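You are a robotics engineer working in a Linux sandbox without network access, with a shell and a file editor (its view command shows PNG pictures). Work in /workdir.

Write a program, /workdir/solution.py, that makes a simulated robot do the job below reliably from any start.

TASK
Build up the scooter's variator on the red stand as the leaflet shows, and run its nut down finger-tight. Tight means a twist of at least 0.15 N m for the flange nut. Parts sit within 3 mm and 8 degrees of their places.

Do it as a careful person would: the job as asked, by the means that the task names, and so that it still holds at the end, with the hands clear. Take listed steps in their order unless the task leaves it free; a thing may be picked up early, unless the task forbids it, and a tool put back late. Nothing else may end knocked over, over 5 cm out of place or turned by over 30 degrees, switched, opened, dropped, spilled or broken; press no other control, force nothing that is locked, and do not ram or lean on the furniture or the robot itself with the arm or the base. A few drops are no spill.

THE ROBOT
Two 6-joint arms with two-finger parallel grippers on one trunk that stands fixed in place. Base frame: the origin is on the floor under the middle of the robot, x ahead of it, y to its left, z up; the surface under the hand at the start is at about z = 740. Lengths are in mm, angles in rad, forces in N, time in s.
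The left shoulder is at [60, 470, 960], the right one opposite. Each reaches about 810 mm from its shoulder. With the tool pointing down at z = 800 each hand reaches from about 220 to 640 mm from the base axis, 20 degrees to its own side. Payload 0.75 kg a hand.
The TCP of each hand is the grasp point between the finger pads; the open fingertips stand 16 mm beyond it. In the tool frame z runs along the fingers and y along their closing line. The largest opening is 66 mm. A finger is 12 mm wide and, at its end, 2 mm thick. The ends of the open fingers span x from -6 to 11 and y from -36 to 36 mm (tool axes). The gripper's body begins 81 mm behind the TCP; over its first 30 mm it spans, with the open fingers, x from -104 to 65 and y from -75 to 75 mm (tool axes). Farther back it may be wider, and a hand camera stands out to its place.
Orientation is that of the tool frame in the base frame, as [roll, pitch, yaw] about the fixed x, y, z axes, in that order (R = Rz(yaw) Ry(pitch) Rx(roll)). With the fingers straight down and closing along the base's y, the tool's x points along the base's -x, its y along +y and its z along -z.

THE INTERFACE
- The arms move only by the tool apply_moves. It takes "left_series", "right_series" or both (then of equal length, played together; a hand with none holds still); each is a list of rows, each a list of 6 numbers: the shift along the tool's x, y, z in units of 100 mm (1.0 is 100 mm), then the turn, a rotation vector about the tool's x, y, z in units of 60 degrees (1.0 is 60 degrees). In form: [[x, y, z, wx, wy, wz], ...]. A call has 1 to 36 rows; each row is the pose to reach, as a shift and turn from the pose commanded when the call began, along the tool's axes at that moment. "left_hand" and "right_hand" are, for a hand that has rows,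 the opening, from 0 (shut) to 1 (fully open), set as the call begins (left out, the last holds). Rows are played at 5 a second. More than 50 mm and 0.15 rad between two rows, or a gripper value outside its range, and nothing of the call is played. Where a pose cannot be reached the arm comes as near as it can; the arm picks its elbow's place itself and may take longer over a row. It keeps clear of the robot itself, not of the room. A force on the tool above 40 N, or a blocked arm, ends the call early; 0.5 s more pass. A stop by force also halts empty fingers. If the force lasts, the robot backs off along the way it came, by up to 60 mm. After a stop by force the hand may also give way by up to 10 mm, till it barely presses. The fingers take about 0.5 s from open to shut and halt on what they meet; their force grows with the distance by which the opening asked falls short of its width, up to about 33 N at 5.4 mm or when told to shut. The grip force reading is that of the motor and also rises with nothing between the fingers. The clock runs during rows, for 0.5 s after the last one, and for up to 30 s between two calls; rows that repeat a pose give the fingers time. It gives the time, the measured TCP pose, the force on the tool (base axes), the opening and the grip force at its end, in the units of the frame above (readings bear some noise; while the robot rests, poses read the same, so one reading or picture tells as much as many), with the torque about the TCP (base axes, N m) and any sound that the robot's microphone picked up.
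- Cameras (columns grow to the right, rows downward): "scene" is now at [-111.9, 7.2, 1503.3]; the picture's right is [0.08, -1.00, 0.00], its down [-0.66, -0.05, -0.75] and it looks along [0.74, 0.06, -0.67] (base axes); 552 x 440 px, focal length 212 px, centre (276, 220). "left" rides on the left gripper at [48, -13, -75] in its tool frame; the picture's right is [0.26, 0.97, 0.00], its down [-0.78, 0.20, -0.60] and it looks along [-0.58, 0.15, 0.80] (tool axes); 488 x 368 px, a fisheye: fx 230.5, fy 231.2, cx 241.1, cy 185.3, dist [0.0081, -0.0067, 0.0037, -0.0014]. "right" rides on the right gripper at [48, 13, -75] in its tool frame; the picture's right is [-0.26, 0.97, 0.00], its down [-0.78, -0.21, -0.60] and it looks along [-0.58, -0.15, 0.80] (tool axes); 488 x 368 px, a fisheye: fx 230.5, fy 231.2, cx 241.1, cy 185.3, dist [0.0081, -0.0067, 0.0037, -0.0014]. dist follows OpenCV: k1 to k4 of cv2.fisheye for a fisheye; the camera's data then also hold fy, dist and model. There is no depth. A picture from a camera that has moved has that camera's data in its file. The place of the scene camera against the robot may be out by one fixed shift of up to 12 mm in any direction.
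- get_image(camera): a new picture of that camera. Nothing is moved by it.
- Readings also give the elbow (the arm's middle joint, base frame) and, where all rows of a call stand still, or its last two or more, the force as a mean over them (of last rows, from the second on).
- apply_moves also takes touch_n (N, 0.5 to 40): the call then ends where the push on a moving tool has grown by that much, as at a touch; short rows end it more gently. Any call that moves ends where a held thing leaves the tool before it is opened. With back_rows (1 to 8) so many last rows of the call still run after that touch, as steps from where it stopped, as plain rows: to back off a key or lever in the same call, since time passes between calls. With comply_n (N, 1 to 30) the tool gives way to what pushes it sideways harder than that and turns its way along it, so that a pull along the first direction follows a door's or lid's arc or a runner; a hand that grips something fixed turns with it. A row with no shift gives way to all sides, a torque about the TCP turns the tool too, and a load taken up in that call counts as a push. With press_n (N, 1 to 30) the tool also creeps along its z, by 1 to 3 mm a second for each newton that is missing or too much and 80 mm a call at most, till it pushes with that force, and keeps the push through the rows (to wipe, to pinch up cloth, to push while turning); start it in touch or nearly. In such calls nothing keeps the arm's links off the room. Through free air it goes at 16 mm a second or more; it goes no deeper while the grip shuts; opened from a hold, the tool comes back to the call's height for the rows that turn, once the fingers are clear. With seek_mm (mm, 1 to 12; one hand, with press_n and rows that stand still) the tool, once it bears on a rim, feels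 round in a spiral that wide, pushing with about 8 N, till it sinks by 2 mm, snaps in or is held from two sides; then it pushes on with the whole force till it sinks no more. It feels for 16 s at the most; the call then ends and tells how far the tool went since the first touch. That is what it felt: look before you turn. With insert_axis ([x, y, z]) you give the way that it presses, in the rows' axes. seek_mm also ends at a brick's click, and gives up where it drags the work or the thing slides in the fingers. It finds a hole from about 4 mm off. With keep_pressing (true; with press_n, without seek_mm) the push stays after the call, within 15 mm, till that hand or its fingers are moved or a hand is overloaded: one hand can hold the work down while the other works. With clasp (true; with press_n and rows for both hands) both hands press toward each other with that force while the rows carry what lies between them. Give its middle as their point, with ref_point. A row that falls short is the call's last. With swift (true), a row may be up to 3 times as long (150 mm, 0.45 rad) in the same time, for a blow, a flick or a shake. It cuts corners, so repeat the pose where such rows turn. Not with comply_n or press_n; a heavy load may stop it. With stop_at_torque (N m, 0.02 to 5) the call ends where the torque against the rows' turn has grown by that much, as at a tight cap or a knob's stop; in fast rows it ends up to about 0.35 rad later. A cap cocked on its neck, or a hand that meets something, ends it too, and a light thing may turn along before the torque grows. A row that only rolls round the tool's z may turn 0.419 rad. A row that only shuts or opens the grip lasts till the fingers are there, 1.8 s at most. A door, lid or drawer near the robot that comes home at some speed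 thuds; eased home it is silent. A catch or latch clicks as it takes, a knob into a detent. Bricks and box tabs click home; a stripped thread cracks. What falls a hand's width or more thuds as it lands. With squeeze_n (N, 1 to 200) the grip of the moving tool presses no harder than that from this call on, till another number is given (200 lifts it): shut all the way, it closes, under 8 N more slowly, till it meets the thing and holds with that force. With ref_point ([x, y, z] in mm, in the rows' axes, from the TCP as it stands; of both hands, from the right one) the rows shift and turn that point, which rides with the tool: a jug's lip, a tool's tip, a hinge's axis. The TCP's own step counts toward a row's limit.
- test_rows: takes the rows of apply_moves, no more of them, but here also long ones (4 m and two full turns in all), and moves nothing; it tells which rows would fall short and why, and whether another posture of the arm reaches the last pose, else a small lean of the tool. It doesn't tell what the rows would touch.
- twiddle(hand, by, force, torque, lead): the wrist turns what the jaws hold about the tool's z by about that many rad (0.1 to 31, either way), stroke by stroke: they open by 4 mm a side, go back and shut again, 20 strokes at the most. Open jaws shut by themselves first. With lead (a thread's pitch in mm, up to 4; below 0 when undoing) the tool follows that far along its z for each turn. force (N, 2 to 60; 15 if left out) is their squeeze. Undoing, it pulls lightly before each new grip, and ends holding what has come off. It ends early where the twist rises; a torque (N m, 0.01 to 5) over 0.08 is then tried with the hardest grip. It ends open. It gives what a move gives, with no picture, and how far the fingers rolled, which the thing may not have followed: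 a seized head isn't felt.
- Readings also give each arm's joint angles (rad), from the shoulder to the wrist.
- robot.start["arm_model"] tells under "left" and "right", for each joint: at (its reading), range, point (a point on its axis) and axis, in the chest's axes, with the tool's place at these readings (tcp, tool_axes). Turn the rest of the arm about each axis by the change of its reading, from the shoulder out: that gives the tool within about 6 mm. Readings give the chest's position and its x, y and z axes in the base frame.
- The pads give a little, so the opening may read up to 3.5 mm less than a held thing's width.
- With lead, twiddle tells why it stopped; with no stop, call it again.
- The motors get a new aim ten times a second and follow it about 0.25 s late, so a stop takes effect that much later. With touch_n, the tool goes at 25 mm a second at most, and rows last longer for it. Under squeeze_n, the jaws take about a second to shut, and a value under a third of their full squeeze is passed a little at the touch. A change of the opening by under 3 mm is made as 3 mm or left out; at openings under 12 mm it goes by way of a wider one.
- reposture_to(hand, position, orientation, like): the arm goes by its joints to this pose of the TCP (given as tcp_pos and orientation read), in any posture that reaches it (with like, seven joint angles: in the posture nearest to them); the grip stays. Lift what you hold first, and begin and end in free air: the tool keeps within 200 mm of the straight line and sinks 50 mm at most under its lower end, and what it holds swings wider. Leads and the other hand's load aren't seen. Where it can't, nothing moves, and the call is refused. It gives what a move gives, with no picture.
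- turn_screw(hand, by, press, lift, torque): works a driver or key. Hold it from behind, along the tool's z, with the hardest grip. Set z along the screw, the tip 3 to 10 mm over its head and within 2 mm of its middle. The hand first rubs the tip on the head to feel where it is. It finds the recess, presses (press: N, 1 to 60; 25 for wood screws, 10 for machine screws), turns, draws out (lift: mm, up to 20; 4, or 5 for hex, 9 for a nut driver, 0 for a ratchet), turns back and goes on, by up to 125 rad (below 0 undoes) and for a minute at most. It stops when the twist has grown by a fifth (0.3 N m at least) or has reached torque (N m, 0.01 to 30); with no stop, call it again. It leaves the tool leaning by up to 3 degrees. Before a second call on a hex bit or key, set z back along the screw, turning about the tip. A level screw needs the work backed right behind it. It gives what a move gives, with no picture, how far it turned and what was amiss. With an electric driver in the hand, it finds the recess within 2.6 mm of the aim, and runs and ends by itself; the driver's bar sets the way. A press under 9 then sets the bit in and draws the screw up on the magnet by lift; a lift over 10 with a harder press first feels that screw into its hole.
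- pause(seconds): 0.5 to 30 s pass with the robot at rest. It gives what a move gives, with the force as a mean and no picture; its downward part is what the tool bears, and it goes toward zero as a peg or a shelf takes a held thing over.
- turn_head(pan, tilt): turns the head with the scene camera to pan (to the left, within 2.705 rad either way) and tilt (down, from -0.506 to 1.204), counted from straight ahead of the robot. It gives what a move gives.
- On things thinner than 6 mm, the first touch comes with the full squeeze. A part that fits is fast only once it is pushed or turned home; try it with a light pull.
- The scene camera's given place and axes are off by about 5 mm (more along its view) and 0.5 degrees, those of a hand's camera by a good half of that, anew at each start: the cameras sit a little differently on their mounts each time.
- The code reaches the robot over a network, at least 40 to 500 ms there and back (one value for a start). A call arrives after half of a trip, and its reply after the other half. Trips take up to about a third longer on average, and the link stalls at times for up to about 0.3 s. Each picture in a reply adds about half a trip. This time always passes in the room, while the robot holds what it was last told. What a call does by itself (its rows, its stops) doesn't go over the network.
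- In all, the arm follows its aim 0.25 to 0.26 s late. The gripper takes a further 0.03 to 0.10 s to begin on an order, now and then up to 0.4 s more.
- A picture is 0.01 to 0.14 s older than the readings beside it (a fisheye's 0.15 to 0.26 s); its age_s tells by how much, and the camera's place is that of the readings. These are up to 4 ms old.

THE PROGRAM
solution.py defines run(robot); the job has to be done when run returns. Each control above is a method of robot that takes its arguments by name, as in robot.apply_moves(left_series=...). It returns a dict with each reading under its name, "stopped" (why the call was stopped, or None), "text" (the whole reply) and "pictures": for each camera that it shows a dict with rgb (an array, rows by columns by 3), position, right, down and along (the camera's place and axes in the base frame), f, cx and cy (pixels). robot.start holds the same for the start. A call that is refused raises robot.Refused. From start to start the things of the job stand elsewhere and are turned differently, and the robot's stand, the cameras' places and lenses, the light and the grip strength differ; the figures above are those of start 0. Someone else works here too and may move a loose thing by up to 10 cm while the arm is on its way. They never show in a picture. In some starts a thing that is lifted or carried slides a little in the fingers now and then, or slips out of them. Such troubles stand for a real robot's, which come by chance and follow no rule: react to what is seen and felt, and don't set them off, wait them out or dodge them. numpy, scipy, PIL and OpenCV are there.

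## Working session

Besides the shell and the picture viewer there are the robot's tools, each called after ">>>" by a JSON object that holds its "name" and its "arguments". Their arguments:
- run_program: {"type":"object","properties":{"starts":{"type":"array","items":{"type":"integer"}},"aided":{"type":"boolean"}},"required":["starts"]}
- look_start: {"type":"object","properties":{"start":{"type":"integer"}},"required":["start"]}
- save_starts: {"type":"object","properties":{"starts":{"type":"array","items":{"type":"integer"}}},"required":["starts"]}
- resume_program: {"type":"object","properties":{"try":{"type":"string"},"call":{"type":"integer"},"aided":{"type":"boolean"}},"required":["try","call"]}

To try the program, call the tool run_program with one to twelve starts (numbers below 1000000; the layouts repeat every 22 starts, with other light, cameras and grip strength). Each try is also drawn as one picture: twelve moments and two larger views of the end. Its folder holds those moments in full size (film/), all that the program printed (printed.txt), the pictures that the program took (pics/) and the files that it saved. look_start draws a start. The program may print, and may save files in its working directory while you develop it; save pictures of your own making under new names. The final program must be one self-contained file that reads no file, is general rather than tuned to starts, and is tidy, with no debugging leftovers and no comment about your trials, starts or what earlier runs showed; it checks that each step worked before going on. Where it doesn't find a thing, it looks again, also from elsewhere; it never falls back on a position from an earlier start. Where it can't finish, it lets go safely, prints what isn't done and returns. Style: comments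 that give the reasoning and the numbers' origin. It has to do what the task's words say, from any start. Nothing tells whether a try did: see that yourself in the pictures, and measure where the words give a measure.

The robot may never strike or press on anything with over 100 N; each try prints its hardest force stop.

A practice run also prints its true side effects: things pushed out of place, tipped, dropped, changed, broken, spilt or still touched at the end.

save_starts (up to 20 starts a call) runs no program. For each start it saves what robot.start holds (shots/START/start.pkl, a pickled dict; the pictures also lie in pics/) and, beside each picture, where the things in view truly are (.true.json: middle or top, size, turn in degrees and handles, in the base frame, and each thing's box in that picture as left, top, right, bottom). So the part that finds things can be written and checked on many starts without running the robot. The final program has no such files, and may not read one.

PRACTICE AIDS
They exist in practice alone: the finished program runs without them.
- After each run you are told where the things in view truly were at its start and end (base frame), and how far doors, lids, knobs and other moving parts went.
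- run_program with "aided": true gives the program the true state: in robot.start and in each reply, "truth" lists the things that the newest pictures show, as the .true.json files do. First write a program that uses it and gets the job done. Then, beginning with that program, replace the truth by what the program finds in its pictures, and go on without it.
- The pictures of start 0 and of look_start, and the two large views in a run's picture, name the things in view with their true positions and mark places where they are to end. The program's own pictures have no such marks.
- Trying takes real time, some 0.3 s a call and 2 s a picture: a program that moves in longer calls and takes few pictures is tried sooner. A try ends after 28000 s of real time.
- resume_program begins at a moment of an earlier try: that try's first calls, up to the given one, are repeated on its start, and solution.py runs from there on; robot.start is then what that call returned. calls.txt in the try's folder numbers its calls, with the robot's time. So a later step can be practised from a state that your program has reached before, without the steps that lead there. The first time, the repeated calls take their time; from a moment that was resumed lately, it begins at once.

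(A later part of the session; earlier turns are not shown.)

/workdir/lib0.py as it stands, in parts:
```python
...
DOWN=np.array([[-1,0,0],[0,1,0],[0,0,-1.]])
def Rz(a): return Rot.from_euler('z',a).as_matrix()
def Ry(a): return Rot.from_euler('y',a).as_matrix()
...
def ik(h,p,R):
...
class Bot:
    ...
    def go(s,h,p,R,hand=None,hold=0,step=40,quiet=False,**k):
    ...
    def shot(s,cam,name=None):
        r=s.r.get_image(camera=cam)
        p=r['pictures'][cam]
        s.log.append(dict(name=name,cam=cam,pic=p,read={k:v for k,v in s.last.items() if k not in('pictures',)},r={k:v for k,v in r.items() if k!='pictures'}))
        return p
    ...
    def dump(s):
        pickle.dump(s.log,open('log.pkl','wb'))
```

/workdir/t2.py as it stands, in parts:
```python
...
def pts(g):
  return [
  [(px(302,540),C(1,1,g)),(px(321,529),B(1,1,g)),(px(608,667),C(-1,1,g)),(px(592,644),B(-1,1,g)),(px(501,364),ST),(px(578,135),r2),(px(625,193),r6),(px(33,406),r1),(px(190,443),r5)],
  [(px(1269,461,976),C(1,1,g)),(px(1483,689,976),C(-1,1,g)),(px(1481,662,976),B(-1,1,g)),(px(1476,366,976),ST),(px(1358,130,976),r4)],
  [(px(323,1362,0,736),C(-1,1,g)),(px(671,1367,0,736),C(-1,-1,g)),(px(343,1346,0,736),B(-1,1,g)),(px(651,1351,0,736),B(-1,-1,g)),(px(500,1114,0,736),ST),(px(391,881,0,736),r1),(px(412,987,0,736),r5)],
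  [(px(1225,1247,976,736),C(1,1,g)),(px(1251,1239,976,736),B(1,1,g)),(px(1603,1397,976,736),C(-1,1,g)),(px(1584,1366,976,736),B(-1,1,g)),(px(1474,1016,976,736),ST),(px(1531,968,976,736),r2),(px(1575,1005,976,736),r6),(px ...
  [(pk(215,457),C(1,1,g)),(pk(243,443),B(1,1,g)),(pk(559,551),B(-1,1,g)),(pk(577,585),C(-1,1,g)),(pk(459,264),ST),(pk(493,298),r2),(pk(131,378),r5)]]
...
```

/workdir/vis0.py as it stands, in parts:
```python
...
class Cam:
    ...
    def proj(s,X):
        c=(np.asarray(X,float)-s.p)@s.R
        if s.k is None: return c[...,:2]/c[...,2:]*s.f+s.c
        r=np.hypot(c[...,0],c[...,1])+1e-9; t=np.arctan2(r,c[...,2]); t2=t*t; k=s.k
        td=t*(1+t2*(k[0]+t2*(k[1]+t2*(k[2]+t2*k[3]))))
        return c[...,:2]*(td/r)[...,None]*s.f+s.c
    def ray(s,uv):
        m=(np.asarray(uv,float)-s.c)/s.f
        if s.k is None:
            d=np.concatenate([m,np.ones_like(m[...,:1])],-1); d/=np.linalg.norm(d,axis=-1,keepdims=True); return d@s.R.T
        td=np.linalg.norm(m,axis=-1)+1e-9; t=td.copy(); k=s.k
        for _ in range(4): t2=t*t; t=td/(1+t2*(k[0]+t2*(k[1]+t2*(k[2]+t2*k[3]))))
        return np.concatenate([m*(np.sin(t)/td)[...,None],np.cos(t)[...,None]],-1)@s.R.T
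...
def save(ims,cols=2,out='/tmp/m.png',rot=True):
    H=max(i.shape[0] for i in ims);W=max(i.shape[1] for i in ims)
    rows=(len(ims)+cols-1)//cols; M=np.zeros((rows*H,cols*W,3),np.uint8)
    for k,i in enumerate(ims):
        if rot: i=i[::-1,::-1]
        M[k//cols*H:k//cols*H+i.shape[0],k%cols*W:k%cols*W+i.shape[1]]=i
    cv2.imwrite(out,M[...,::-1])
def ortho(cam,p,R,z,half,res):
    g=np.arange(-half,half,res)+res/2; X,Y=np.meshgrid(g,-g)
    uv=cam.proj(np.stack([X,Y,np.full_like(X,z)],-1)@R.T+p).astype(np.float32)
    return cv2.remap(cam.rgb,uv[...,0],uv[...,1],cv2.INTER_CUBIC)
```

View /tmp/m.png

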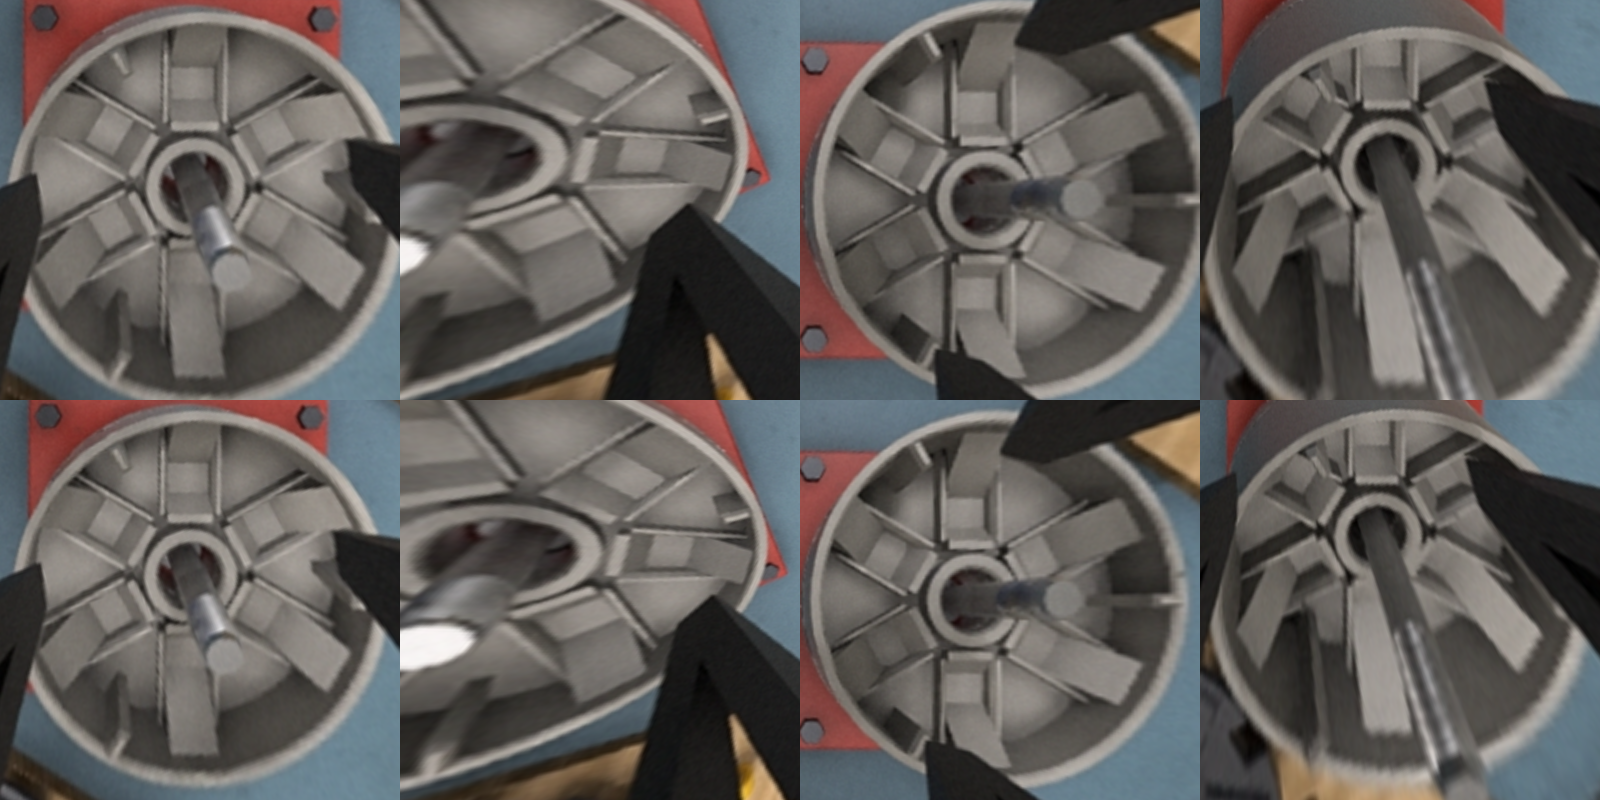

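```bash
cd /workdir; sed -i 's/\[(px(1269,461,976),C(1,1,g)),(px(1483,689,976),C(-1,1,g)),(px(1481,662,976),B(-1,1,g))/[(px(1269,461,976),C(1,-1,g)),(px(1483,689,976),C(1,1,g)),(px(1481,662,976),B(1,1,g))/' t2.py; python3 t2.py
cat >> vis0.py <<'E'
def samp(img,uv):
    sh=uv.shape[:-1]; m=uv.reshape(-1,1,2).astype(np.float32)
    out=np.concatenate([cv2.remap(img,m[i:i+30000],None,cv2.INTER_CUBIC,borderMode=cv2.BORDER_REPLICATE) for i in range(0,len(m),30000)])
    return out.reshape(sh+img.shape[2:])
def edge_search(cam,X,T,Lp,img=None,sign=0):
    img=cam.rgb.astype(np.float32) if img is None else img
    p=cam.proj(X); t=cam.proj(X+0.1*T)-p; t/=np.linalg.norm(t,axis=1,keepdims=True)+1e-9; n=np.c_[t[:,1],-t[:,0]]
    s=np.arange(-Lp-1,Lp+1.01,0.25)
    prof=sum(samp(img,p[:,None]+s[None,:,None]*n[:,None]+k*t[:,None]) for k in(-1,0,1))/3
    g=prof[:,4:]-prof[:,:-4]; s=s[2:-2]
    g=np.linalg.norm(g,axis=-1) if sign==0 else sign*g.sum(-1)/1.7
    pk=(g[:,1:-1]>=g[:,:-2])&(g[:,1:-1]>g[:,2:]); sc=np.where(pk,g[:,1:-1],0)*np.exp(-0.5*(s[1:-1]/Lp)**2)
    j=sc.argmax(1)+1; i=np.arange(len(p)); a,b,c=g[i,j-1],g[i,j],g[i,j+1]
    d=s[j]+0.25*np.clip(0.5*(a-c)/(a-2*b+c-1e-9),-1,1)
    dark=prof.max(-1).min(1)<45
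    return p+d[:,None]*n,n,np.where((sc.max(1)>5)&~dark&(p[:,0]>3)&(p[:,0]<484)&(p[:,1]>3)&(p[:,1]<364),1.,0)
E
cat > t3.py <<'E'
from vis0 import *
cams=pickle.load(open('/tmp/cams.pkl','rb'))
P=np.array([459,47,740.]);R=Rz(np.radians(33))
ims=[]
for z in (792,794,796):
  for c in cams[:4]:
    im=ortho(c,[459,47,0],R,z,66,0.33)
    for r in(56,60): cv2.circle(im,(200*16-8,200*16-8),int(r/0.33*16),(255,255,0),1,cv2.LINE_AA,4)
    ims.append(im)
save(ims,4,rot=False)
E
python3 t3.py
```

```text
[11.54376513 57.14831407 15.13323402] 0.5744508366034281
[[ 3.9  2.2  1.3  2.2 -0.3 -3.2]
 [ 4.4 -4.6  2.7  2.5 -1.1 -2.9]
 [-4.1  2.6 -0.8  1.4 -0.8 -2.8]
 [ 0.1  3.1  0.4  2.5 -1.3 -3.6]
 [-0.6  2.8  0.7  2.8 -1.  -3.8]]
```

View /tmp/m.png

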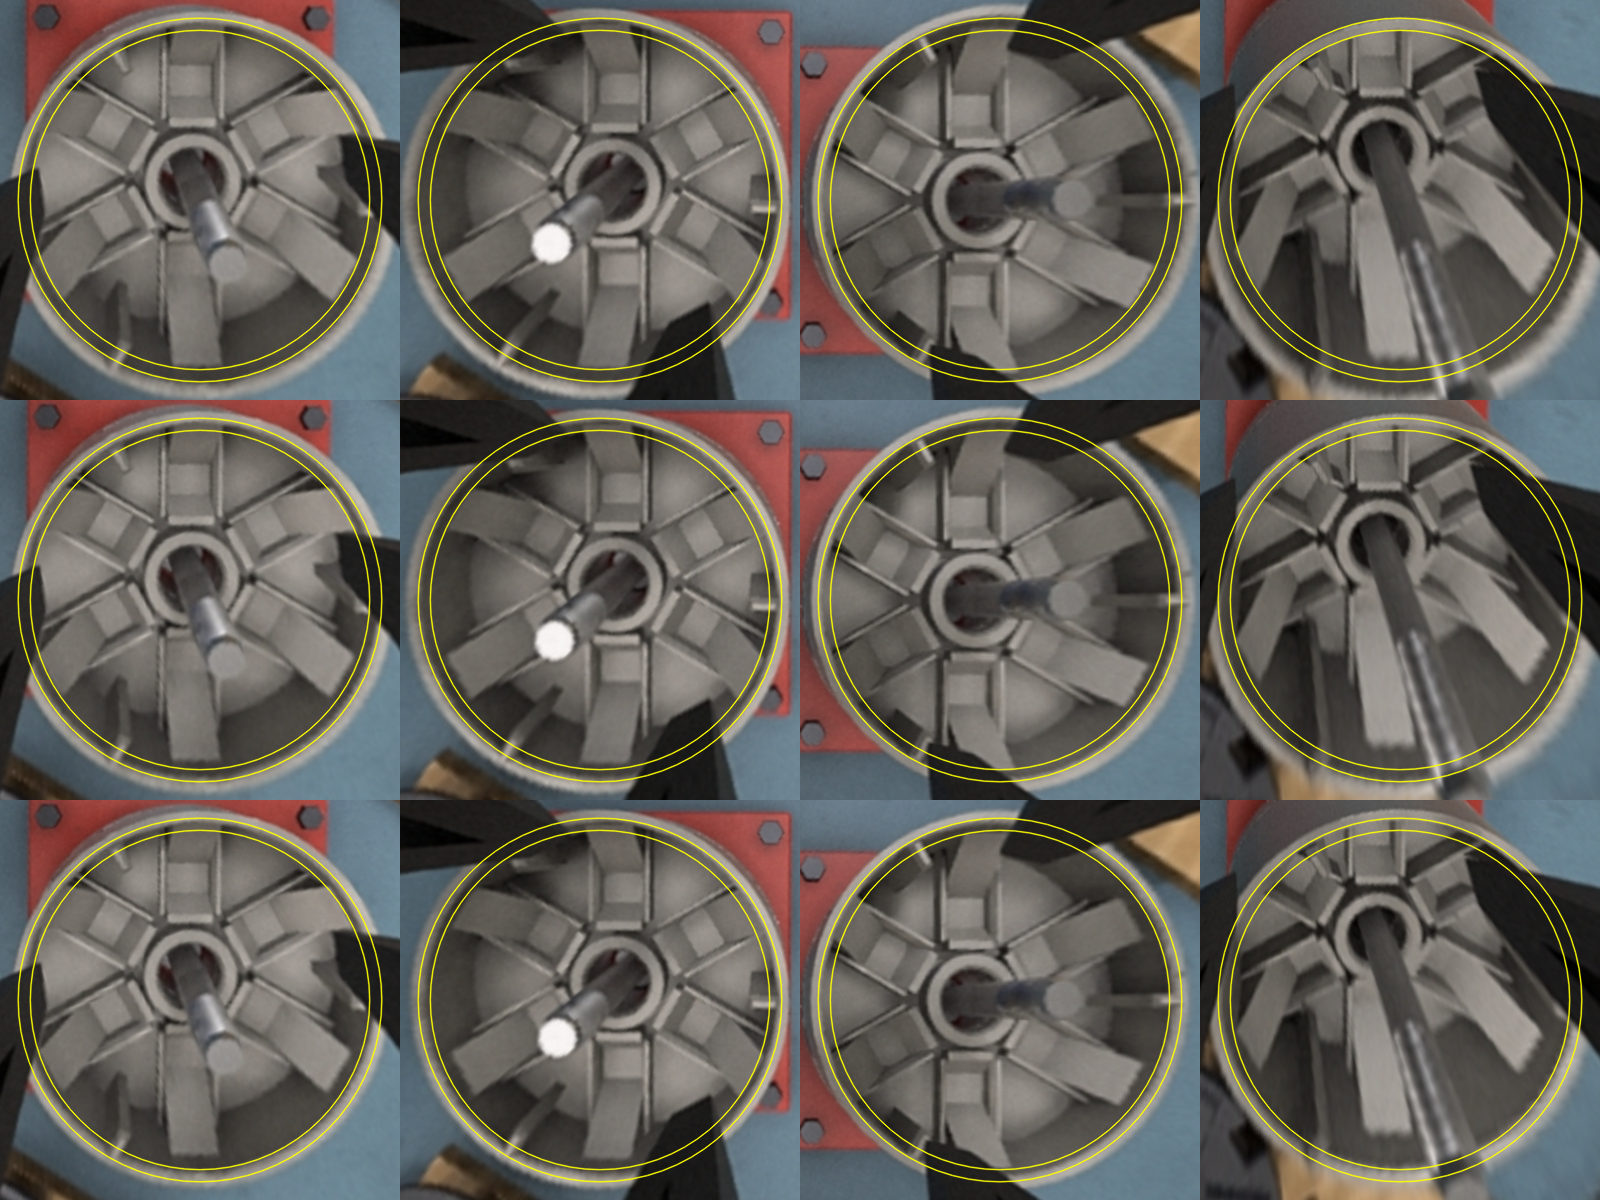

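```bash
cd /workdir; cat > t3.py <<'E'
from vis0 import *
cams=pickle.load(open('/tmp/cams.pkl','rb'))
ims=[]
for c,(u,v) in zip((cams[0],cams[3]),((237,150),(250,150))):
    im=c.rgb[v-80:v+85,u-100:u+100].astype(np.float32)
    im=np.clip((im-40)*1.7,0,255).astype(np.uint8)
    ims.append(cv2.resize(im,None,fx=4.6,fy=4.6,interpolation=cv2.INTER_LANCZOS4))
save(ims,2)
E
python3 t3.py
```

```text
(no output)
```

View /tmp/m.png

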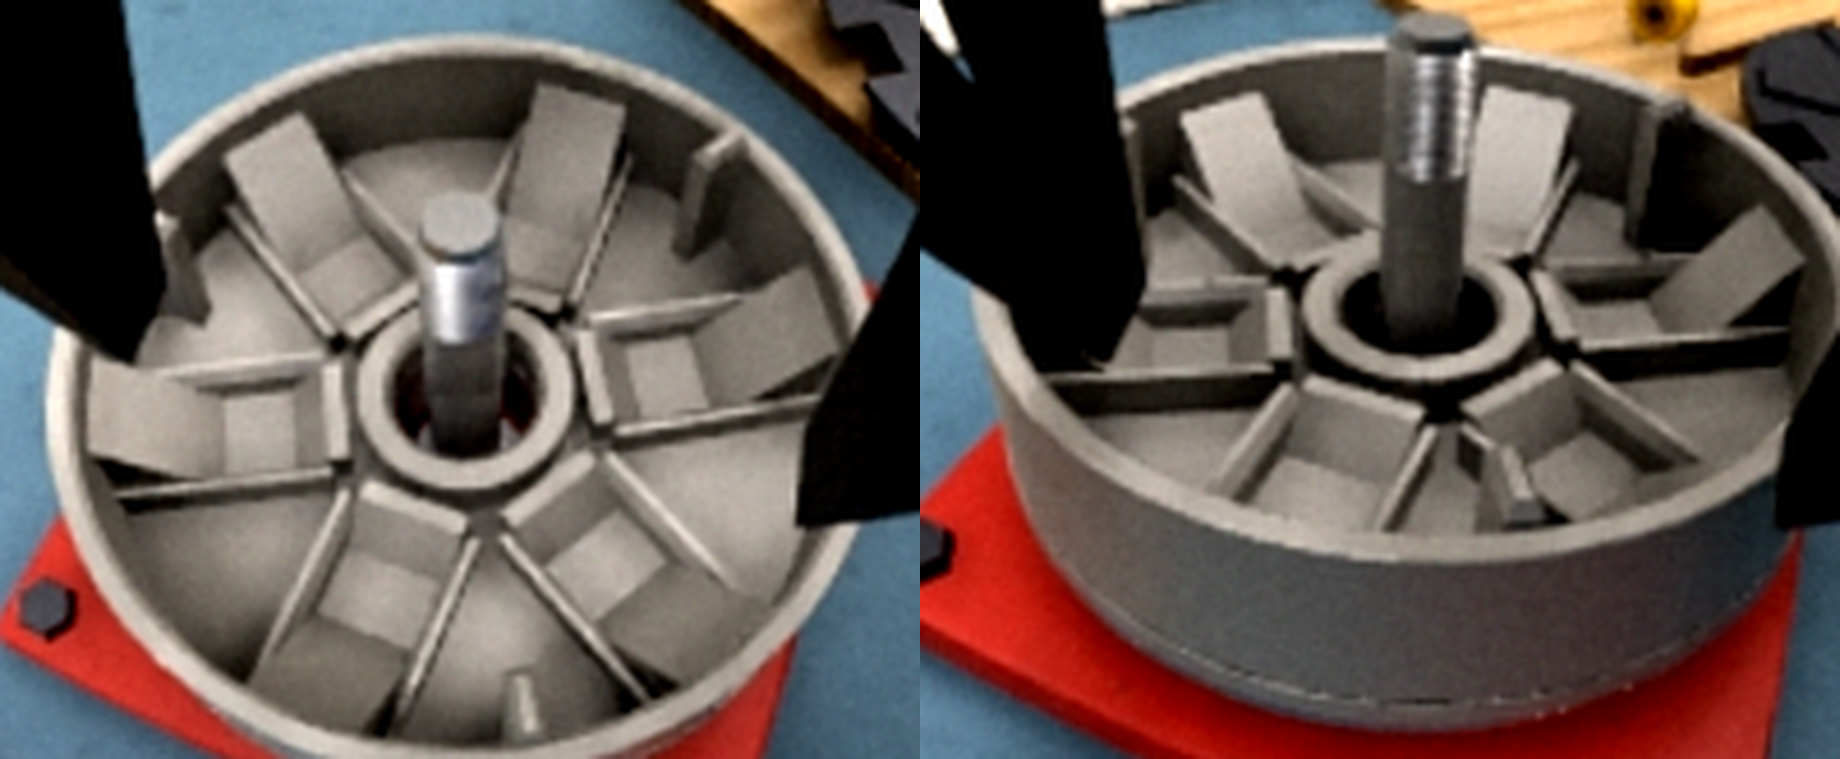

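```bash
cd /workdir; cat >> vis0.py <<'E'
def tri(cams,uvs):
    A=np.zeros((3,3));b=np.zeros(3);M=[]
    for c,uv in zip(cams,uvs):
        d=c.ray(uv);m=np.eye(3)-np.outer(d,d);A+=m;b+=m@c.p;M.append(m)
    X=np.linalg.solve(A,b);return X,max(np.linalg.norm(m@(X-c.p)) for m,c in zip(M,cams))
E
cat > t4.py <<'E'
from vis0 import *
cams=pickle.load(open('/tmp/cams.pkl','rb'))
P=np.array([459,47,740.]);R=Rz(np.radians(33))
def q(x,y,u0): return np.array([u0+199-((x+.5)/4.6-.5),70+164-((y+.5)/4.6-.5)])
for n,a,b in [('rampA',(224,155),(1184,111)),('rampA',(301,115),(1259,91)),('rampB',(540,85),(1487,87)),('rampB',(625,105),(1570,101)),('floor o',(690,338),(1648,298)),('floor in',(350,562),(1298,440)),('floor in',(440,592),(1400,470)),('floor in',(612,513),(1585,437)),('rib ti',(700,152),(1648,118)),('rib to',(737,135),(1680,100)),('rib b',(685,252),(1635,243)),('rib2',(522,676),(1508,452)),('wall e',(230,205),(1174,176)),('wall e',(628,152),(1575,160)),('stop',(368,485),(1308,378)),('stop',(465,522),(1424,410)),('wall in',(345,492),(1283,388)),('wall in',(472,538),(1432,424)),('stud',(459,223),(1433,30))]:
    X,e=tri([cams[0],cams[3]],[q(*a,137),q(b[0]-920,b[1],150)]); x=R.T@(X-P); ang=np.degrees(np.arctan2(x[1],x[0])); k=np.round(ang/30)*30
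    if 'rib' not in n: k=np.round((ang-30)/60)*60+30
    print(n,k,np.round(Rz(-np.radians(k))@x,1),round(e,2))
E
python3 t4.py
```

```text
rampA -30.0 [55.9  8.3 50.9] 0.1
rampA -30.0 [55.1 -7.1 50.7] 0.07
rampB -90.0 [56.4  7.5 49.3] 0.11
rampB -90.0 [57.1 -8.5 49.6] 0.05
floor o -150.0 [40.2  6.4 32.3] 0.27
floor in 90.0 [32.6 -4.8 38.3] 0.62
floor in 90.0 [31.9  9.1 37.8] 0.58
floor in 150.0 [28.9  7.4 29.6] 0.6
rib ti -120.0 [53.2  2.8 54.2] 0.3
rib to -120.0 [58.3 -0.1 57.5] 0.09
rib b -120.0 [50.9 -0.8 30.8] 0.23
rib2 120.0 [50.3 -0.1 58.1] 0.36
wall e -30.0 [56.1 10.5 38.2] 0.54
wall e -90.0 [ 56.9 -10.7  37.6] 0.29
stop 90.0 [20.4 -8.2 37.9] 0.22
stop 90.0 [20.5  8.3 38.2] 0.37
wall in 90.0 [ 22.3 -11.3  36.4] 0.13
wall in 90.0 [22.4 10.2 38. ] 0.36
stud -30.0 [ 0.5 -0.2 83. ] 0.23
```

```bash
cd /workdir; cat lib0.py > solution.py; cat >> solution.py <<'E'
def run(robot):
    b=Bot(robot)
    b.go('right',[350,-200,950],DOWN)
    b.go('left',[380,80,900],DOWN)
    R=Rz(np.pi/2)@Ry(-1.2)@DOWN
    b.go('right',[370,-120,880],Rz(0.9)@Ry(-0.6)@DOWN)
    b.go('right',[368,-30,900],R,hold=2)
    for w in (1,0.6,0.3,0):
        b.go('left',[380,80,900],DOWN,hand=w,hold=4); b.shot('right'); b.shot('left')
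    for w in (0,0.3,1):
        b.go('left',[380,80,900],Rz(-np.pi/2)@DOWN,hand=w,hold=4); b.shot('right')
    b.go('right',[350,-200,950],DOWN)
    for w in (0.6,0.3,0.15,0,1):
        b.go('right',[350,-200,950],DOWN,hand=w,hold=4); b.shot('right')
    # small-step behaviour
    rec=[]
    rng=np.random.default_rng(0)
    for base,R in(([430,120,860],DOWN),([560,60,860],Rz(-0.7)@Ry(-0.6)@DOWN),([330,300,860],DOWN)):
        b.go('left',base,R,hold=1)
        p=np.array(base,float)
        for i in range(30):
            sc=[1,3,8][i%3]
            p=base+(p-base)*0.8+rng.normal(size=3)*sc
            R2=Rot.from_rotvec(rng.normal(size=3)*0.003*sc).as_matrix()@R
            if b.go('left',p,R2,hold=i%2*3,quiet=True): rec.append((b.cmd['left'],{k:v for k,v in b.last.items() if k!='pictures'}))
    pickle.dump(rec,open('rec.pkl','wb'))
    b.dump()
E
```

```text
(no output)
```

>>> {"name": "run_program", "arguments": {"starts": [44]}}

```text
start 44: the program ran to its end; ended at 141 s after 126 calls; force stops 0; side effects: none; picture: runs/006_start44/film.png
truly, at the start (base frame, mm): variator pulley middle [459.0, 47.0, 781.0], turned 33.0 degrees; steel boss middle [611.0, 372.0, 768.0], turned 84.0 degrees; ramp plate middle [465.0, -132.0, 761.0], turned 72.0 degrees; roller weight middle [667.0, 304.0, 750.0], turned -38.0 degrees; roller weight middle [647.0, -162.0, 759.0], turned -118.0 degrees; roller weight middle [572.0, 357.0, 759.0], turned 140.0 degrees; roller weight middle [485.0, -241.0, 759.0], turned 159.0 degrees; roller weight middle [547.0, 168.0, 759.0], turned -88.0 degrees; roller weight middle [563.0, -128.0, 759.0], turned 19.0 degrees; slide piece middle [439.0, 194.0, 758.0], turned 127.0 degrees; slide piece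 middle [546.0, 206.0, 758.0], turned -161.0 degrees; slide piece middle [481.0, 294.0, 758.0], turned 1.0 degrees; flange nut middle [412.0, -284.0, 746.0], turned 170.0 degrees; parts board middle [540.0, 265.0, 748.0], turned -90.0 degrees; parts board middle [540.0, -185.0, 748.0], turned -90.0 degrees
truly, at the end (base frame, mm): variator pulley middle [459.0, 47.0, 781.0], turned 33.0 degrees; steel boss middle [611.0, 372.0, 768.0], turned 84.0 degrees; ramp plate middle [465.0, -132.0, 761.0], turned 72.0 degrees; roller weight middle [647.0, -162.0, 759.0], turned -118.0 degrees; roller weight middle [572.0, 357.0, 759.0], turned 140.0 degrees; roller weight middle [485.0, -241.0, 759.0], turned 159.0 degrees; roller weight middle [547.0, 168.0, 759.0], turned -88.0 degrees; roller weight middle [563.0, -128.0, 759.0], turned 19.0 degrees; slide piece middle [439.0, 194.0, 758.0], turned 127.0 degrees; slide piece middle [546.0, 206.0, 758.0], turned -161.0 degrees; slide piece middle [481.0, 294.0, 758.0], turned 1.0 degrees; flange nut middle [412.0, -284.0, 746.0], turned 170.0 degrees; parts board middle [540.0, 265.0, 748.0], turned -90.0 degrees; duster middle [509.0, 507.0, 759.0], its own corners [[434.0, 565.0, 769.0], [487.0, 512.0, 741.0], [467.0, 449.0, 741.0], [581.0, 580.0, 741.0]], 28% lying open; parts board middle [540.0, -185.0, 748.0], turned -90.0 degrees
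right cmd [ 350. -200.  950.] err [-0.2  2.7 -2.9] rot [-0.49  0.74 -0.03] F [8.4, 7.3, 1.9] w 66.0 t 1.6 None
left cmd [380.  80. 900.] err [-2.1  3.   2.2] rot [ 0.21  0.11 -0.09] F [-8.2, 11.2, -1.4] w 66.0 t 3.1 None
right cmd [ 370. -120.  880.] err [0.7 3.1 9.1] rot [ 0.7  -0.22 -0.01] F [0.4, 2.0, 5.3] w 66.0 t 5.3 None
right cmd [368. -30. 900.] err [-3.4 -0.1  3.7] rot [ 0.06  0.03 -0.04] F [-9.1, -5.8, 4.0] w 66.0 t 7.8 None
left cmd [380.  80. 900.] err [-0.7  0.8  1.8] rot [ 0.03 -0.23 -0.21] F [-5.2, 6.9, 0.5] w 66.0 t 9.3 None
left cmd [380.  80. 900.] err [ 0.5 -0.3  1.6] rot [-0.21 -0.23 -0.09] F [1.2, -3.8, 3.1] w 40.0 t 11.3 None
left cmd [380.  80. 900.] err [0.1 0.2 1.4] rot [-0.02 -0.11 -0.09] F [-6.3, 7.1, -1.3] w 19.9 t 13.3 None
left cmd [380.  80. 900.] err [ 0.4 -0.5  1.2] rot [-0.21 -0.17 -0.09] F [-3.2, 3.5, -0.1] w 0.0 t 15.1 None
left cmd [380.  80. 900.] err [0.  0.1 1.2] rot [ 0.11 -0.02  0.18] F [-3.0, 3.7, 0.0] w 0.0 t 19.1 None
left cmd [380.  80. 900.] err [ 0.4 -0.4  1. ] rot [-0.11 -0.21  0.18] F [2.2, -2.0, 2.3] w 19.9 t 21.0 None
left cmd [380.  80. 900.] err [ 0.3 -0.3  1.6] rot [ 0.   -0.09  0.18] F [1.7, -1.4, 1.8] w 65.5 t 23.0 None
right cmd [ 350. -200.  950.] err [-2.6  0.7  2.6] rot [ 0.72 -0.23  0.49] F [-9.1, -7.8, -2.6] w 66.0 t 26.5 None
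right cmd [ 350. -200.  950.] err [-2.2  0.6  2.9] rot [ 0.61 -0.17  0.21] F [-7.5, -5.5, -2.0] w 40.0 t 28.3 None
right cmd [ 350. -200.  950.] err [-1.6  0.8  3.2] rot [ 0.66 -0.17  0.21] F [-7.0, -6.6, -2.5] w 19.9 t 30.1 None
right cmd [ 350. -200.  950.] err [-1.4  0.9  3.3] rot [ 0.66 -0.29  0.21] F [-4.2, -4.4, 0.5] w 10.0 t 31.8 None
right cmd [ 350. -200.  950.] err [-1.2  0.9  3.3] rot [ 0.61 -0.29  0.21] F [-3.3, -2.1, 0.5] w 0.0 t 33.7 None
right cmd [ 350. -200.  950.] err [-0.9  0.4  3.2] rot [ 0.66 -0.17  0.09] F [-3.5, -3.4, -0.5] w 66.0 t 36.1 None
left cmd [430. 120. 860.] err [-0.4 -2.4  6.2] rot [-0.61 -0.17 -0.49] F [-0.1, -0.9, 3.3] w 65.5 t 39.4 None
left cmd [560.  60. 860.] err [-3.5  1.2  1.5] rot [0.39 0.35 0.07] F [-12.3, 9.3, 0.8] w 65.5 t 73.8 None
left cmd [330. 300. 860.] err [ 1.4 -2.7 -4.1] rot [-0.09  0.29 -0.32] F [8.0, -6.1, -4.4] w 65.5 t 108.7 None
```

```bash
cd /workdir; cat > t5.py <<'E'
from vis0 import *
L=pickle.load(open('runs/006_start44/log.pkl','rb'))
g=lambda i:(255*(L[i]['pic']['rgb']/255.)**0.55).astype(np.uint8)
save([g(i) for i in (0,4,6,8,10,1,3,5,7)],3)
rec=pickle.load(open('runs/006_start44/rec.pkl','rb'))
np.set_printoptions(suppress=True,linewidth=200,precision=1)
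pq=None
for i,((p,R),r) in enumerate(rec[:45]):
    qc=ik('left',p,R); qr=ik('left',np.array(r['left_tcp_pos']),Rot.from_euler('xyz',r['left_orientation']).as_matrix())
    k=[0,1,3,4,5,6]
    if pq is not None: print(i%2,'dcmd',((qc-pq[0])[k]*1000).round().astype(int),'dq',((qr-pq[1])[k]*1000).round().astype(int),'err',((qr-qc)[k]*1000).round().astype(int),np.array(r['left_tcp_pos'])-p)
    pq=qc,qr
E
python3 t5.py
```

```text
1 dcmd [-12  -2  11   6 -20 -15] dq [-10   1   3   1 -17  -3] err [  3  -5 -13   0   9   1] [ 0.7 -3.   6.3]
0 dcmd [ 30 -34  97  -1 -73  22] dq [ 27   0 100  -2 -76  24] err [  0  29 -10   0   6   3] [ -1.    1.1 -12. ]
1 dcmd [ -3  18 -40  -9  45   9] dq [  0  -2 -18  -6  33   6] err [ 4 10 12  2 -7  0] [-4.1  1.1 -8.2]
0 dcmd [-10   6  -9   8  -7 -12] dq [-10   0 -12   7   4 -13] err [ 3  4 10  1  4  0] [-4.4  1.7 -4.6]
1 dcmd [16  2 -6 -9 25 26] dq [10 -1 -9 -8 19 23] err [-2  0  7  2 -2 -3] [-0.9  1.7 -2. ]
0 dcmd [-3 -7  3  0 -9 -7] dq [ 0  0 -2  0 -6  0] err [1 8 2 2 1 3] [-1.9  0.4 -4.3]
1 dcmd [-19  11 -28  18  24 -13] dq [-17   1 -18  16  18 -14] err [ 3 -3 12  0 -4  1] [-2.8  0.6 -1.8]
0 dcmd [-39  -8   1  11 -20 -46] dq [-37  -1  -5  10  -8 -41] err [ 5  4  6 -2  8  6] [-4.3  0.9 -3.7]
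1 dcmd [ 17   8 -16 -28  26  10] dq [  9   1 -20 -19  22  -3] err [-3 -3  2  6  3 -7] [-0.4  1.1  0.8]
0 dcmd [  8   0 -18  10  19   4] dq [10 -1 -4  2  7 10] err [-1 -3 16 -2 -9 -2] [-1.6  2.5 -2.9]
1 dcmd [-43 -19  21  38 -34 -38] dq [-39   1  -3  38 -19 -34] err [ 4 17 -8 -2  6  3] [-1.4 -0.9 -6.2]
0 dcmd [ 23  23 -41 -42  48  25] dq [ 17   0 -21 -35  36  21] err [-3 -6 13  5 -5 -1] [-1.4  1.7 -0.5]
1 dcmd [ -2 -16  33   0 -19 -15] dq [  0   0  17  -1 -15 -12] err [ 0 10 -3  4 -1  2] [-0.2 -0.7 -4. ]
0 dcmd [ 28 -30  44 -39   2  92] dq [ 25  -9  35 -36   3  84] err [ -3  31 -12   7   1  -6] [  0.6  -0.  -12.2]
1 dcmd [-12   1   7  39 -18 -63] dq [ -5  -2  13  31 -17 -52] err [ 4 28 -6 -2  2  5] [ -1.9  -0.3 -12.4]
0 dcmd [  2  17 -10  11 -11   4] dq [ 0  0  0 11 -9  0] err [ 2 11  3 -2  4  1] [-2.6  1.7 -6.5]
1 dcmd [ 18  -6 -12  -2 -10  25] dq [ 14  -1 -10   2  -8  23] err [-2 16  6  2  6  0] [-3.   3.6 -9.8]
0 dcmd [  6  20 -28 -12  41  -4] dq [  4   0 -22  -9  30  -3] err [-4 -4 12  5 -5  0] [-0.9  2.2 -1.2]
1 dcmd [ -1  16 -39   1  33   9] dq [  0  10 -40  -1  37   5] err [ -3 -10  11   3  -1  -3] [-1.   1.8  2.3]
0 dcmd [-28 -24  47  25 -59 -66] dq [-21   1  27  17 -52 -54] err [ 4 14 -9 -4  6  8] [-0.6 -1.2 -4.4]
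1 dcmd [ 14  12 -15 -25  23  42] dq [  8   0   0 -17  16  31] err [-2  2  6  4 -1 -2] [-1.1  1.3 -2.5]
0 dcmd [ -6   9 -12   2  23   3] dq [-2 -1 -6  1 17  1] err [ 2 -9 12  3 -7 -4] [-1.9 -0.1  1.1]
1 dcmd [ 16 -71 121  -3 -52  16] dq [ 11 -34 101  -4 -39  17] err [-3 29 -8  2  7 -3] [ -0.5   1.8 -11.8]
0 dcmd [  0  10  -7   0 -19  -6] dq [  0  -1   2   2 -22  -4] err [-3 17  0  4  4 -1] [-1.4  2.3 -8.7]
1 dcmd [ -1  12 -10   5  -3 -20] dq [  0   0  -4   1  -3 -13] err [-2  6  7  0  4  5] [-2.   3.1 -4.6]
0 dcmd [-21  14  11  53 -50 -38] dq [-16   1  -2  49 -45 -40] err [ 3 -7 -6 -4  9  2] [-0.1 -1.4  5.2]
1 dcmd [ 22  19 -50 -56  59  48] dq [ 15  17 -36 -47  49  39] err [-3 -9  7  6 -1 -7] [-0.4  1.3  2.4]
0 dcmd [-13  10 -33   5  29  -7] dq [ -6   9 -30   1  24   1] err [ 3 -9 10  1 -6  1] [-1.9 -0.5  1.8]
1 dcmd [ 19  18   9 -60 -50  33] dq [ 12  18  -2 -53 -41  24] err [ -4 -10  -1   8   3  -8] [ 1.  -0.1  5.3]
0 dcmd [ -77  127 -161   66 -551 -799] dq [ -72  127 -149   56 -549 -789] err [ 1 -9 10 -2  6  2] [-2.3  1.4  1.5]
1 dcmd [ -5 -22  44   9 -37 -27] dq [ -5   0  22  15 -31 -27] err [  2  13 -12   4  12   2] [-0.8 -1.3 -4.8]
0 dcmd [  4  40 -73 -63  51  29] dq [  1  18 -51 -58  38  26] err [-1 -9 11  9 -1  0] [-1.5  0.9  1.9]
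1 dcmd [ -9  -8  19  62 -17 -18] dq [ -8   2  -3  60  -5 -24] err [  0   1 -12   6  11  -7] [ 0.3 -1.6  2.9]
0 dcmd [ 1  5 -9  0 -1 13] dq [ 1 -1  2 -8 -5 25] err [ 0 -4 -1 -2  7  5] [-0.3  0.4  2.4]
1 dcmd [-20 -27  67 -10 -24 -19] dq [-19   1  63  -2 -31 -23] err [ 2 23 -4  6  0  1] [ -2.1  -0.5 -13.2]
0 dcmd [  2   6 -13  28   8 -34] dq [  0  -1   1  19   6 -27] err [ 0 17  9 -3 -3  8] [ -2.9   2.9 -14. ]
1 dcmd [ 5 -2  2 -5 10 14] dq [ 1  0 -5  6 19 -3] err [-4 19  3  8  7 -9] [ -2.2   3.7 -14. ]
0 dcmd [ 14  12  -1  22 -26  54] dq [ 14   0  -4  19 -16  54] err [-4  7  0  6 16 -8] [-1.5  3.7 -6.2]
1 dcmd [ 10  -3   7 -42 -13 -19] dq [ 12   0   0 -46 -24  -9] err [-2  9 -6  3  5  1] [ 0.6  0.9 -4. ]
0 dcmd [ -8  17 -57  26  58 -13] dq [ -1   0 -41  23  55 -13] err [ 4 -8  9  0  1  1] [-3.3 -1.1  1.3]
1 dcmd [-31 -62 134  65 -93 -79] dq [-33 -18 113  64 -82 -77] err [  3  36 -12  -1  12   4] [ -3.2   0.2 -19.4]
0 dcmd [ 16  16 -45 -70  41  59] dq [  9  -2 -23 -60  28  47] err [-3 18 10  9 -1 -9] [ -2.8   3.8 -14.9]
1 dcmd [ -4 -17  41  12 -33 -17] dq [  3   0  16  -5 -18   6] err [  4  35 -15  -7  14  14] [ -2.5  -0.2 -18. ]
0 dcmd [ -3  -4  30   3 -45 -28] dq [ -4  -4  36  18 -51 -45] err [  3  36 -10   8   8  -3] [ -3.6  -0.3 -19.8]
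```

View /tmp/m.png

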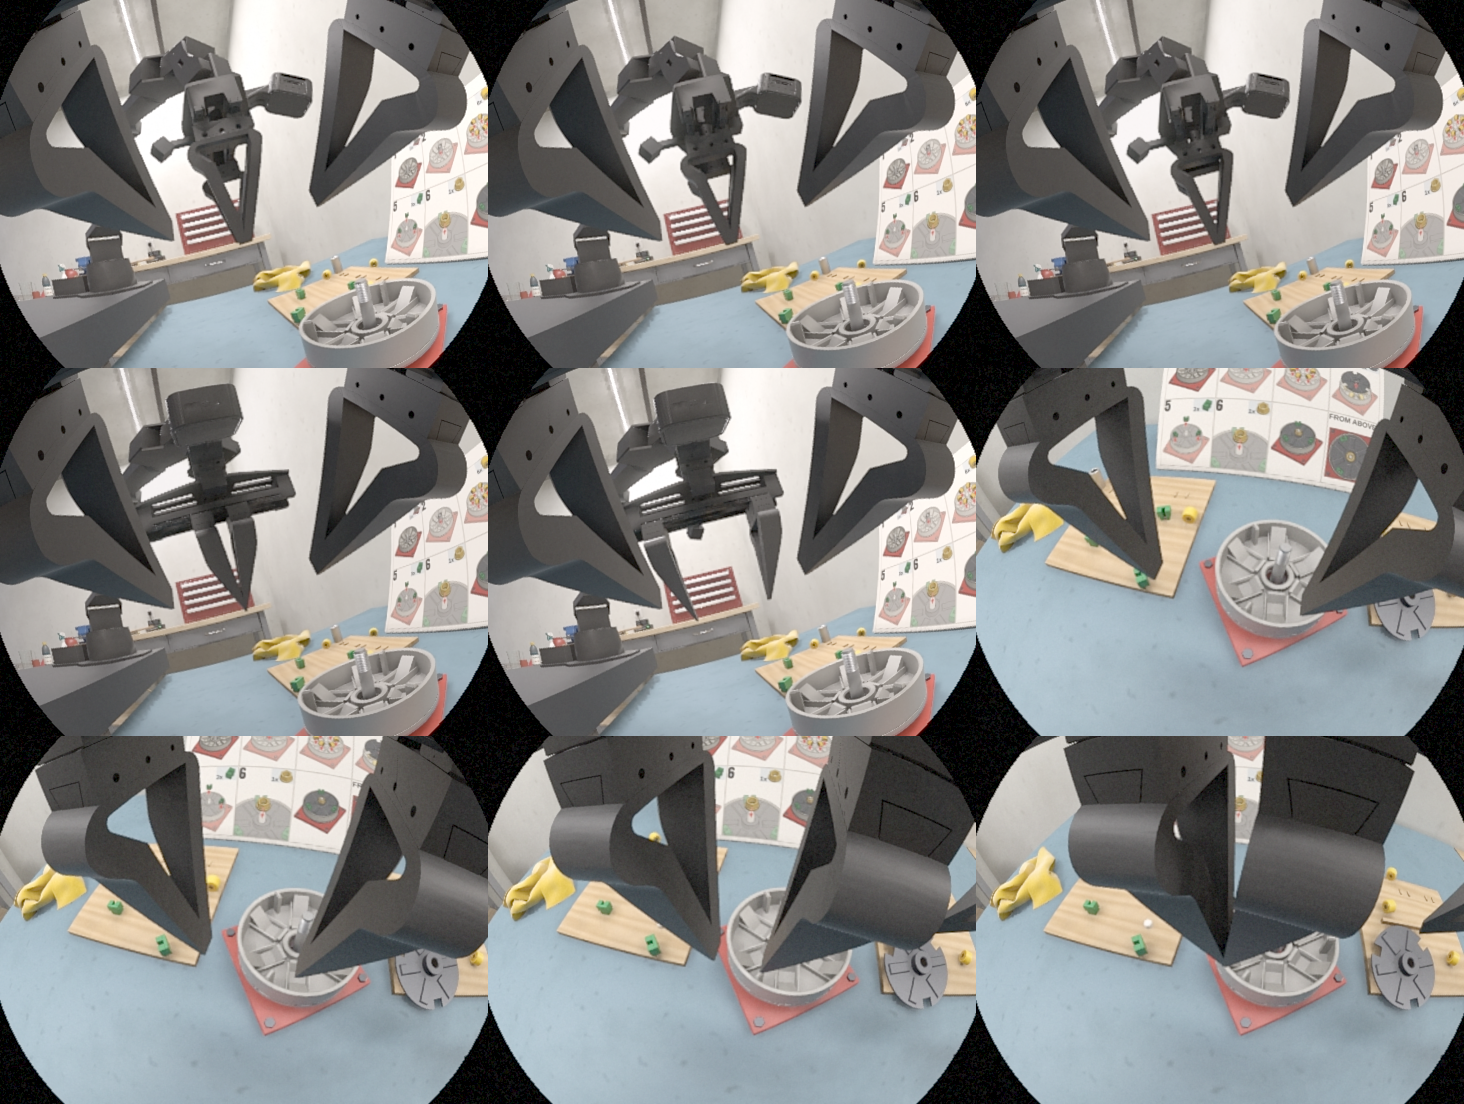

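```bash
cd /workdir; cat lib0.py > solution.py; cat >> solution.py <<'E'
def tr(b,name='variator pulley'):
    r=b.r.get_image(camera='scene')
    print([ (t['centre'],t['yaw'],t['tilt']) for t in r['truth'] if t['name']==name])
def run(robot):
    b=Bot(robot)
    b.go('right',[330,-330,1000],DOWN)
    R=Rz(-0.8)@DOWN
    b.go('left',[459,47,870],R,hand=0.6,hold=2)
    b.go('left',[459,47,818],R,hold=2,step=15); b.shot('left')
    b.go('left',[459,47,818],R,hand=0,hold=5); b.shot('left')
    print(b.last['text'])
    for z in (828,838,848,858,868):
        b.go('left',[459,47,z],R,hold=3); tr(b)
    b.go('left',[459,47,835],R,hold=3,step=8); tr(b)
    for x in (449,439,419,399,379):
        b.go('left',[x,47,835],R,hold=3,step=8); tr(b)
    b.go('left',[379,47,820],R,hold=3,step=8); tr(b)
    b.go('left',[379,47,820],Rz(0.7)@R,hold=3,step=8); tr(b)
    b.go('left',[379,47,820],Rz(0.7)@R,hand=1,hold=3,step=8)
    b.go('left',[379,47,920],R,hold=3)
    b.dump()
E
```

```text
(no output)
```

>>> {"name": "run_program", "arguments": {"starts": [44], "aided": true}}

```text
start 44: the program ran to its end; ended at 34 s after 34 calls; force stops 0; side effects: none; picture: runs/007_start44/film.png
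truly, at the start (base frame, mm): variator pulley middle [459.0, 47.0, 781.0], turned 33.0 degrees; steel boss middle [611.0, 372.0, 768.0], turned 84.0 degrees; ramp plate middle [465.0, -132.0, 761.0], turned 72.0 degrees; roller weight middle [667.0, 304.0, 750.0], turned -38.0 degrees; roller weight middle [647.0, -162.0, 759.0], turned -118.0 degrees; roller weight middle [572.0, 357.0, 759.0], turned 140.0 degrees; roller weight middle [485.0, -241.0, 759.0], turned 159.0 degrees; roller weight middle [547.0, 168.0, 759.0], turned -88.0 degrees; roller weight middle [563.0, -128.0, 759.0], turned 19.0 degrees; slide piece middle [439.0, 194.0, 758.0], turned 127.0 degrees; slide piece middle [546.0, 206.0, 758.0], turned -161.0 degrees; slide piece middle [481.0, 294.0, 758.0], turned 1.0 degrees; flange nut middle [412.0, -284.0, 746.0], turned 170.0 degrees; parts board middle [540.0, 265.0, 748.0], turned -90.0 degrees; parts board middle [540.0, -185.0, 748.0], turned -90.0 degrees
truly, at the end (base frame, mm): variator pulley middle [406.0, 64.0, 781.0], turned 45.0 degrees; ramp plate middle [465.0, -132.0, 761.0], turned 72.0 degrees; roller weight middle [667.0, 304.0, 750.0], turned -38.0 degrees; roller weight middle [647.0, -162.0, 759.0], turned -118.0 degrees; roller weight middle [485.0, -241.0, 759.0], turned 159.0 degrees; roller weight middle [546.0, 168.0, 759.0], turned -88.0 degrees; slide piece middle [439.0, 195.0, 758.0], turned 127.0 degrees; slide piece middle [546.0, 206.0, 758.0], turned -162.0 degrees; slide piece middle [481.0, 295.0, 758.0], turned 1.0 degrees; flange nut middle [412.0, -284.0, 746.0], turned 170.0 degrees; parts board middle [540.0, 265.0, 748.0], turned -90.0 degrees; parts board middle [540.0, -185.0, 748.0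], turned -90.0 degrees; leaflet middle [778.0, 73.0, 873.0], turned -90.0 degrees
7.02, 4.34, 1.3]
right_torque: [-0.17, 0.17, -0.01]
right_width: 66.0
right_gripper_force: 0.0
right_joint angles: [0.478, -0.143, 0.0, 1.95, 0.007, 1.349, 0.473]
right_elbow: [74.0, -462.9, 1265.2]
left joints allow a turn about the tool's z of: [2.967, -2.967]
chest position: [-0.1, -0.0, 960.0]
chest axes: [[1.0, 0.0, 0.0], [0.0, 1.0, 0.0], [0.0, 0.0, 1.0]]
head pan, tilt: [-0.159, 0.819]
left cmd [459.  47. 828.] err [ 0.1 -1.7 -5.1] rot [-0.14  0.31  0.25] F [-13.0, 13.9, -8.2] w 11.2 t 9.5 None
[([459.0, 48.0, 781.0], 33.0, 0)]
left cmd [459.  47. 838.] err [ -2.7   2.4 -15. ] rot [0.84 1.27 0.31] F [-16.5, 16.4, -12.7] w 11.2 t 10.9 None
[([456.0, 52.0, 782.0], 34.0, 0)]
left cmd [459.  47. 848.] err [ -5.    4.4 -23.7] rot [1.74 2.23 0.32] F [-19.8, 21.5, -17.3] w 11.2 t 12.4 None
[([454.0, 54.0, 783.0], 35.0, 1)]
left cmd [459.  47. 858.] err [ -6.7   6.4 -31.2] rot [2.36 2.75 0.26] F [-19.3, 20.0, -20.1] w 11.1 t 13.9 None
[([453.0, 56.0, 783.0], 28.0, 1)]
left cmd [459.  47. 868.] err [ -6.2   5.7 -31.3] rot [2.45 2.83 0.15] F [-21.7, 21.4, -21.8] w 10.9 t 15.4 None
[([453.0, 56.0, 792.0], 26.0, 2)]
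left cmd [459.  47. 835.] err [-1.4  4.  -8.6] rot [1.29 1.55 0.03] F [12.0, -9.7, 5.6] w 11.2 t 17.6 None
[([457.0, 54.0, 781.0], 26.0, 0)]
left cmd [449.  47. 835.] err [ 8.   4.3 -8.4] rot [0.19 0.22 0.25] F [23.0, -18.9, 1.0] w 11.2 t 19.4 None
[([457.0, 54.0, 781.0], 26.0, 0)]
left cmd [439.  47. 835.] err [14.5  7.1 -8.3] rot [ 0.14 -0.55  1.06] F [27.7, -19.2, -1.7] w 11.4 t 21.0 None
[([454.0, 56.0, 781.0], 27.0, 0)]
left cmd [419.  47. 835.] err [20.6 13.  -8.4] rot [ 0.63 -0.79  1.86] F [27.7, -15.5, -1.9] w 11.5 t 22.9 None
[([441.0, 62.0, 782.0], 32.0, 0)]
left cmd [399.  47. 835.] err [22.4 15.9 -8.3] rot [ 1.08 -0.75  1.97] F [24.6, -10.7, -1.7] w 11.5 t 24.8 None
[([423.0, 64.0, 782.0], 39.0, 0)]
left cmd [379.  47. 835.] err [24.3 15.9 -8.6] rot [ 1.24 -0.83  1.85] F [25.4, -9.0, -2.6] w 11.7 t 26.7 None
[([406.0, 64.0, 782.0], 45.0, 0)]
left cmd [379.  47. 820.] err [24.4 15.8  6.2] rot [ 0.79 -1.36  1.63] F [17.1, 0.8, 11.1] w 11.7 t 28.4 None
[([406.0, 64.0, 781.0], 45.0, 0)]
left cmd [379.  47. 820.] err [24.6 15.6  4.8] rot [ 0.52 -1.71  1.64] F [12.5, 4.7, 5.4] w 11.4 t 30.6 None
[([406.0, 64.0, 781.0], 45.0, 0)]
left cmd [379.  47. 820.] err [ 1.5 -0.3  3.8] rot [ 0.02 -0.17 -0.03] F [-5.8, 7.1, 0.9] w 66.0 t 32.3 None
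left cmd [379.  47. 920.] err [ -1.3   2.7 -18.6] rot [1.66 1.17 0.02] F [-1.4, 2.5, -5.8] w 66.0 t 34.5 None
```

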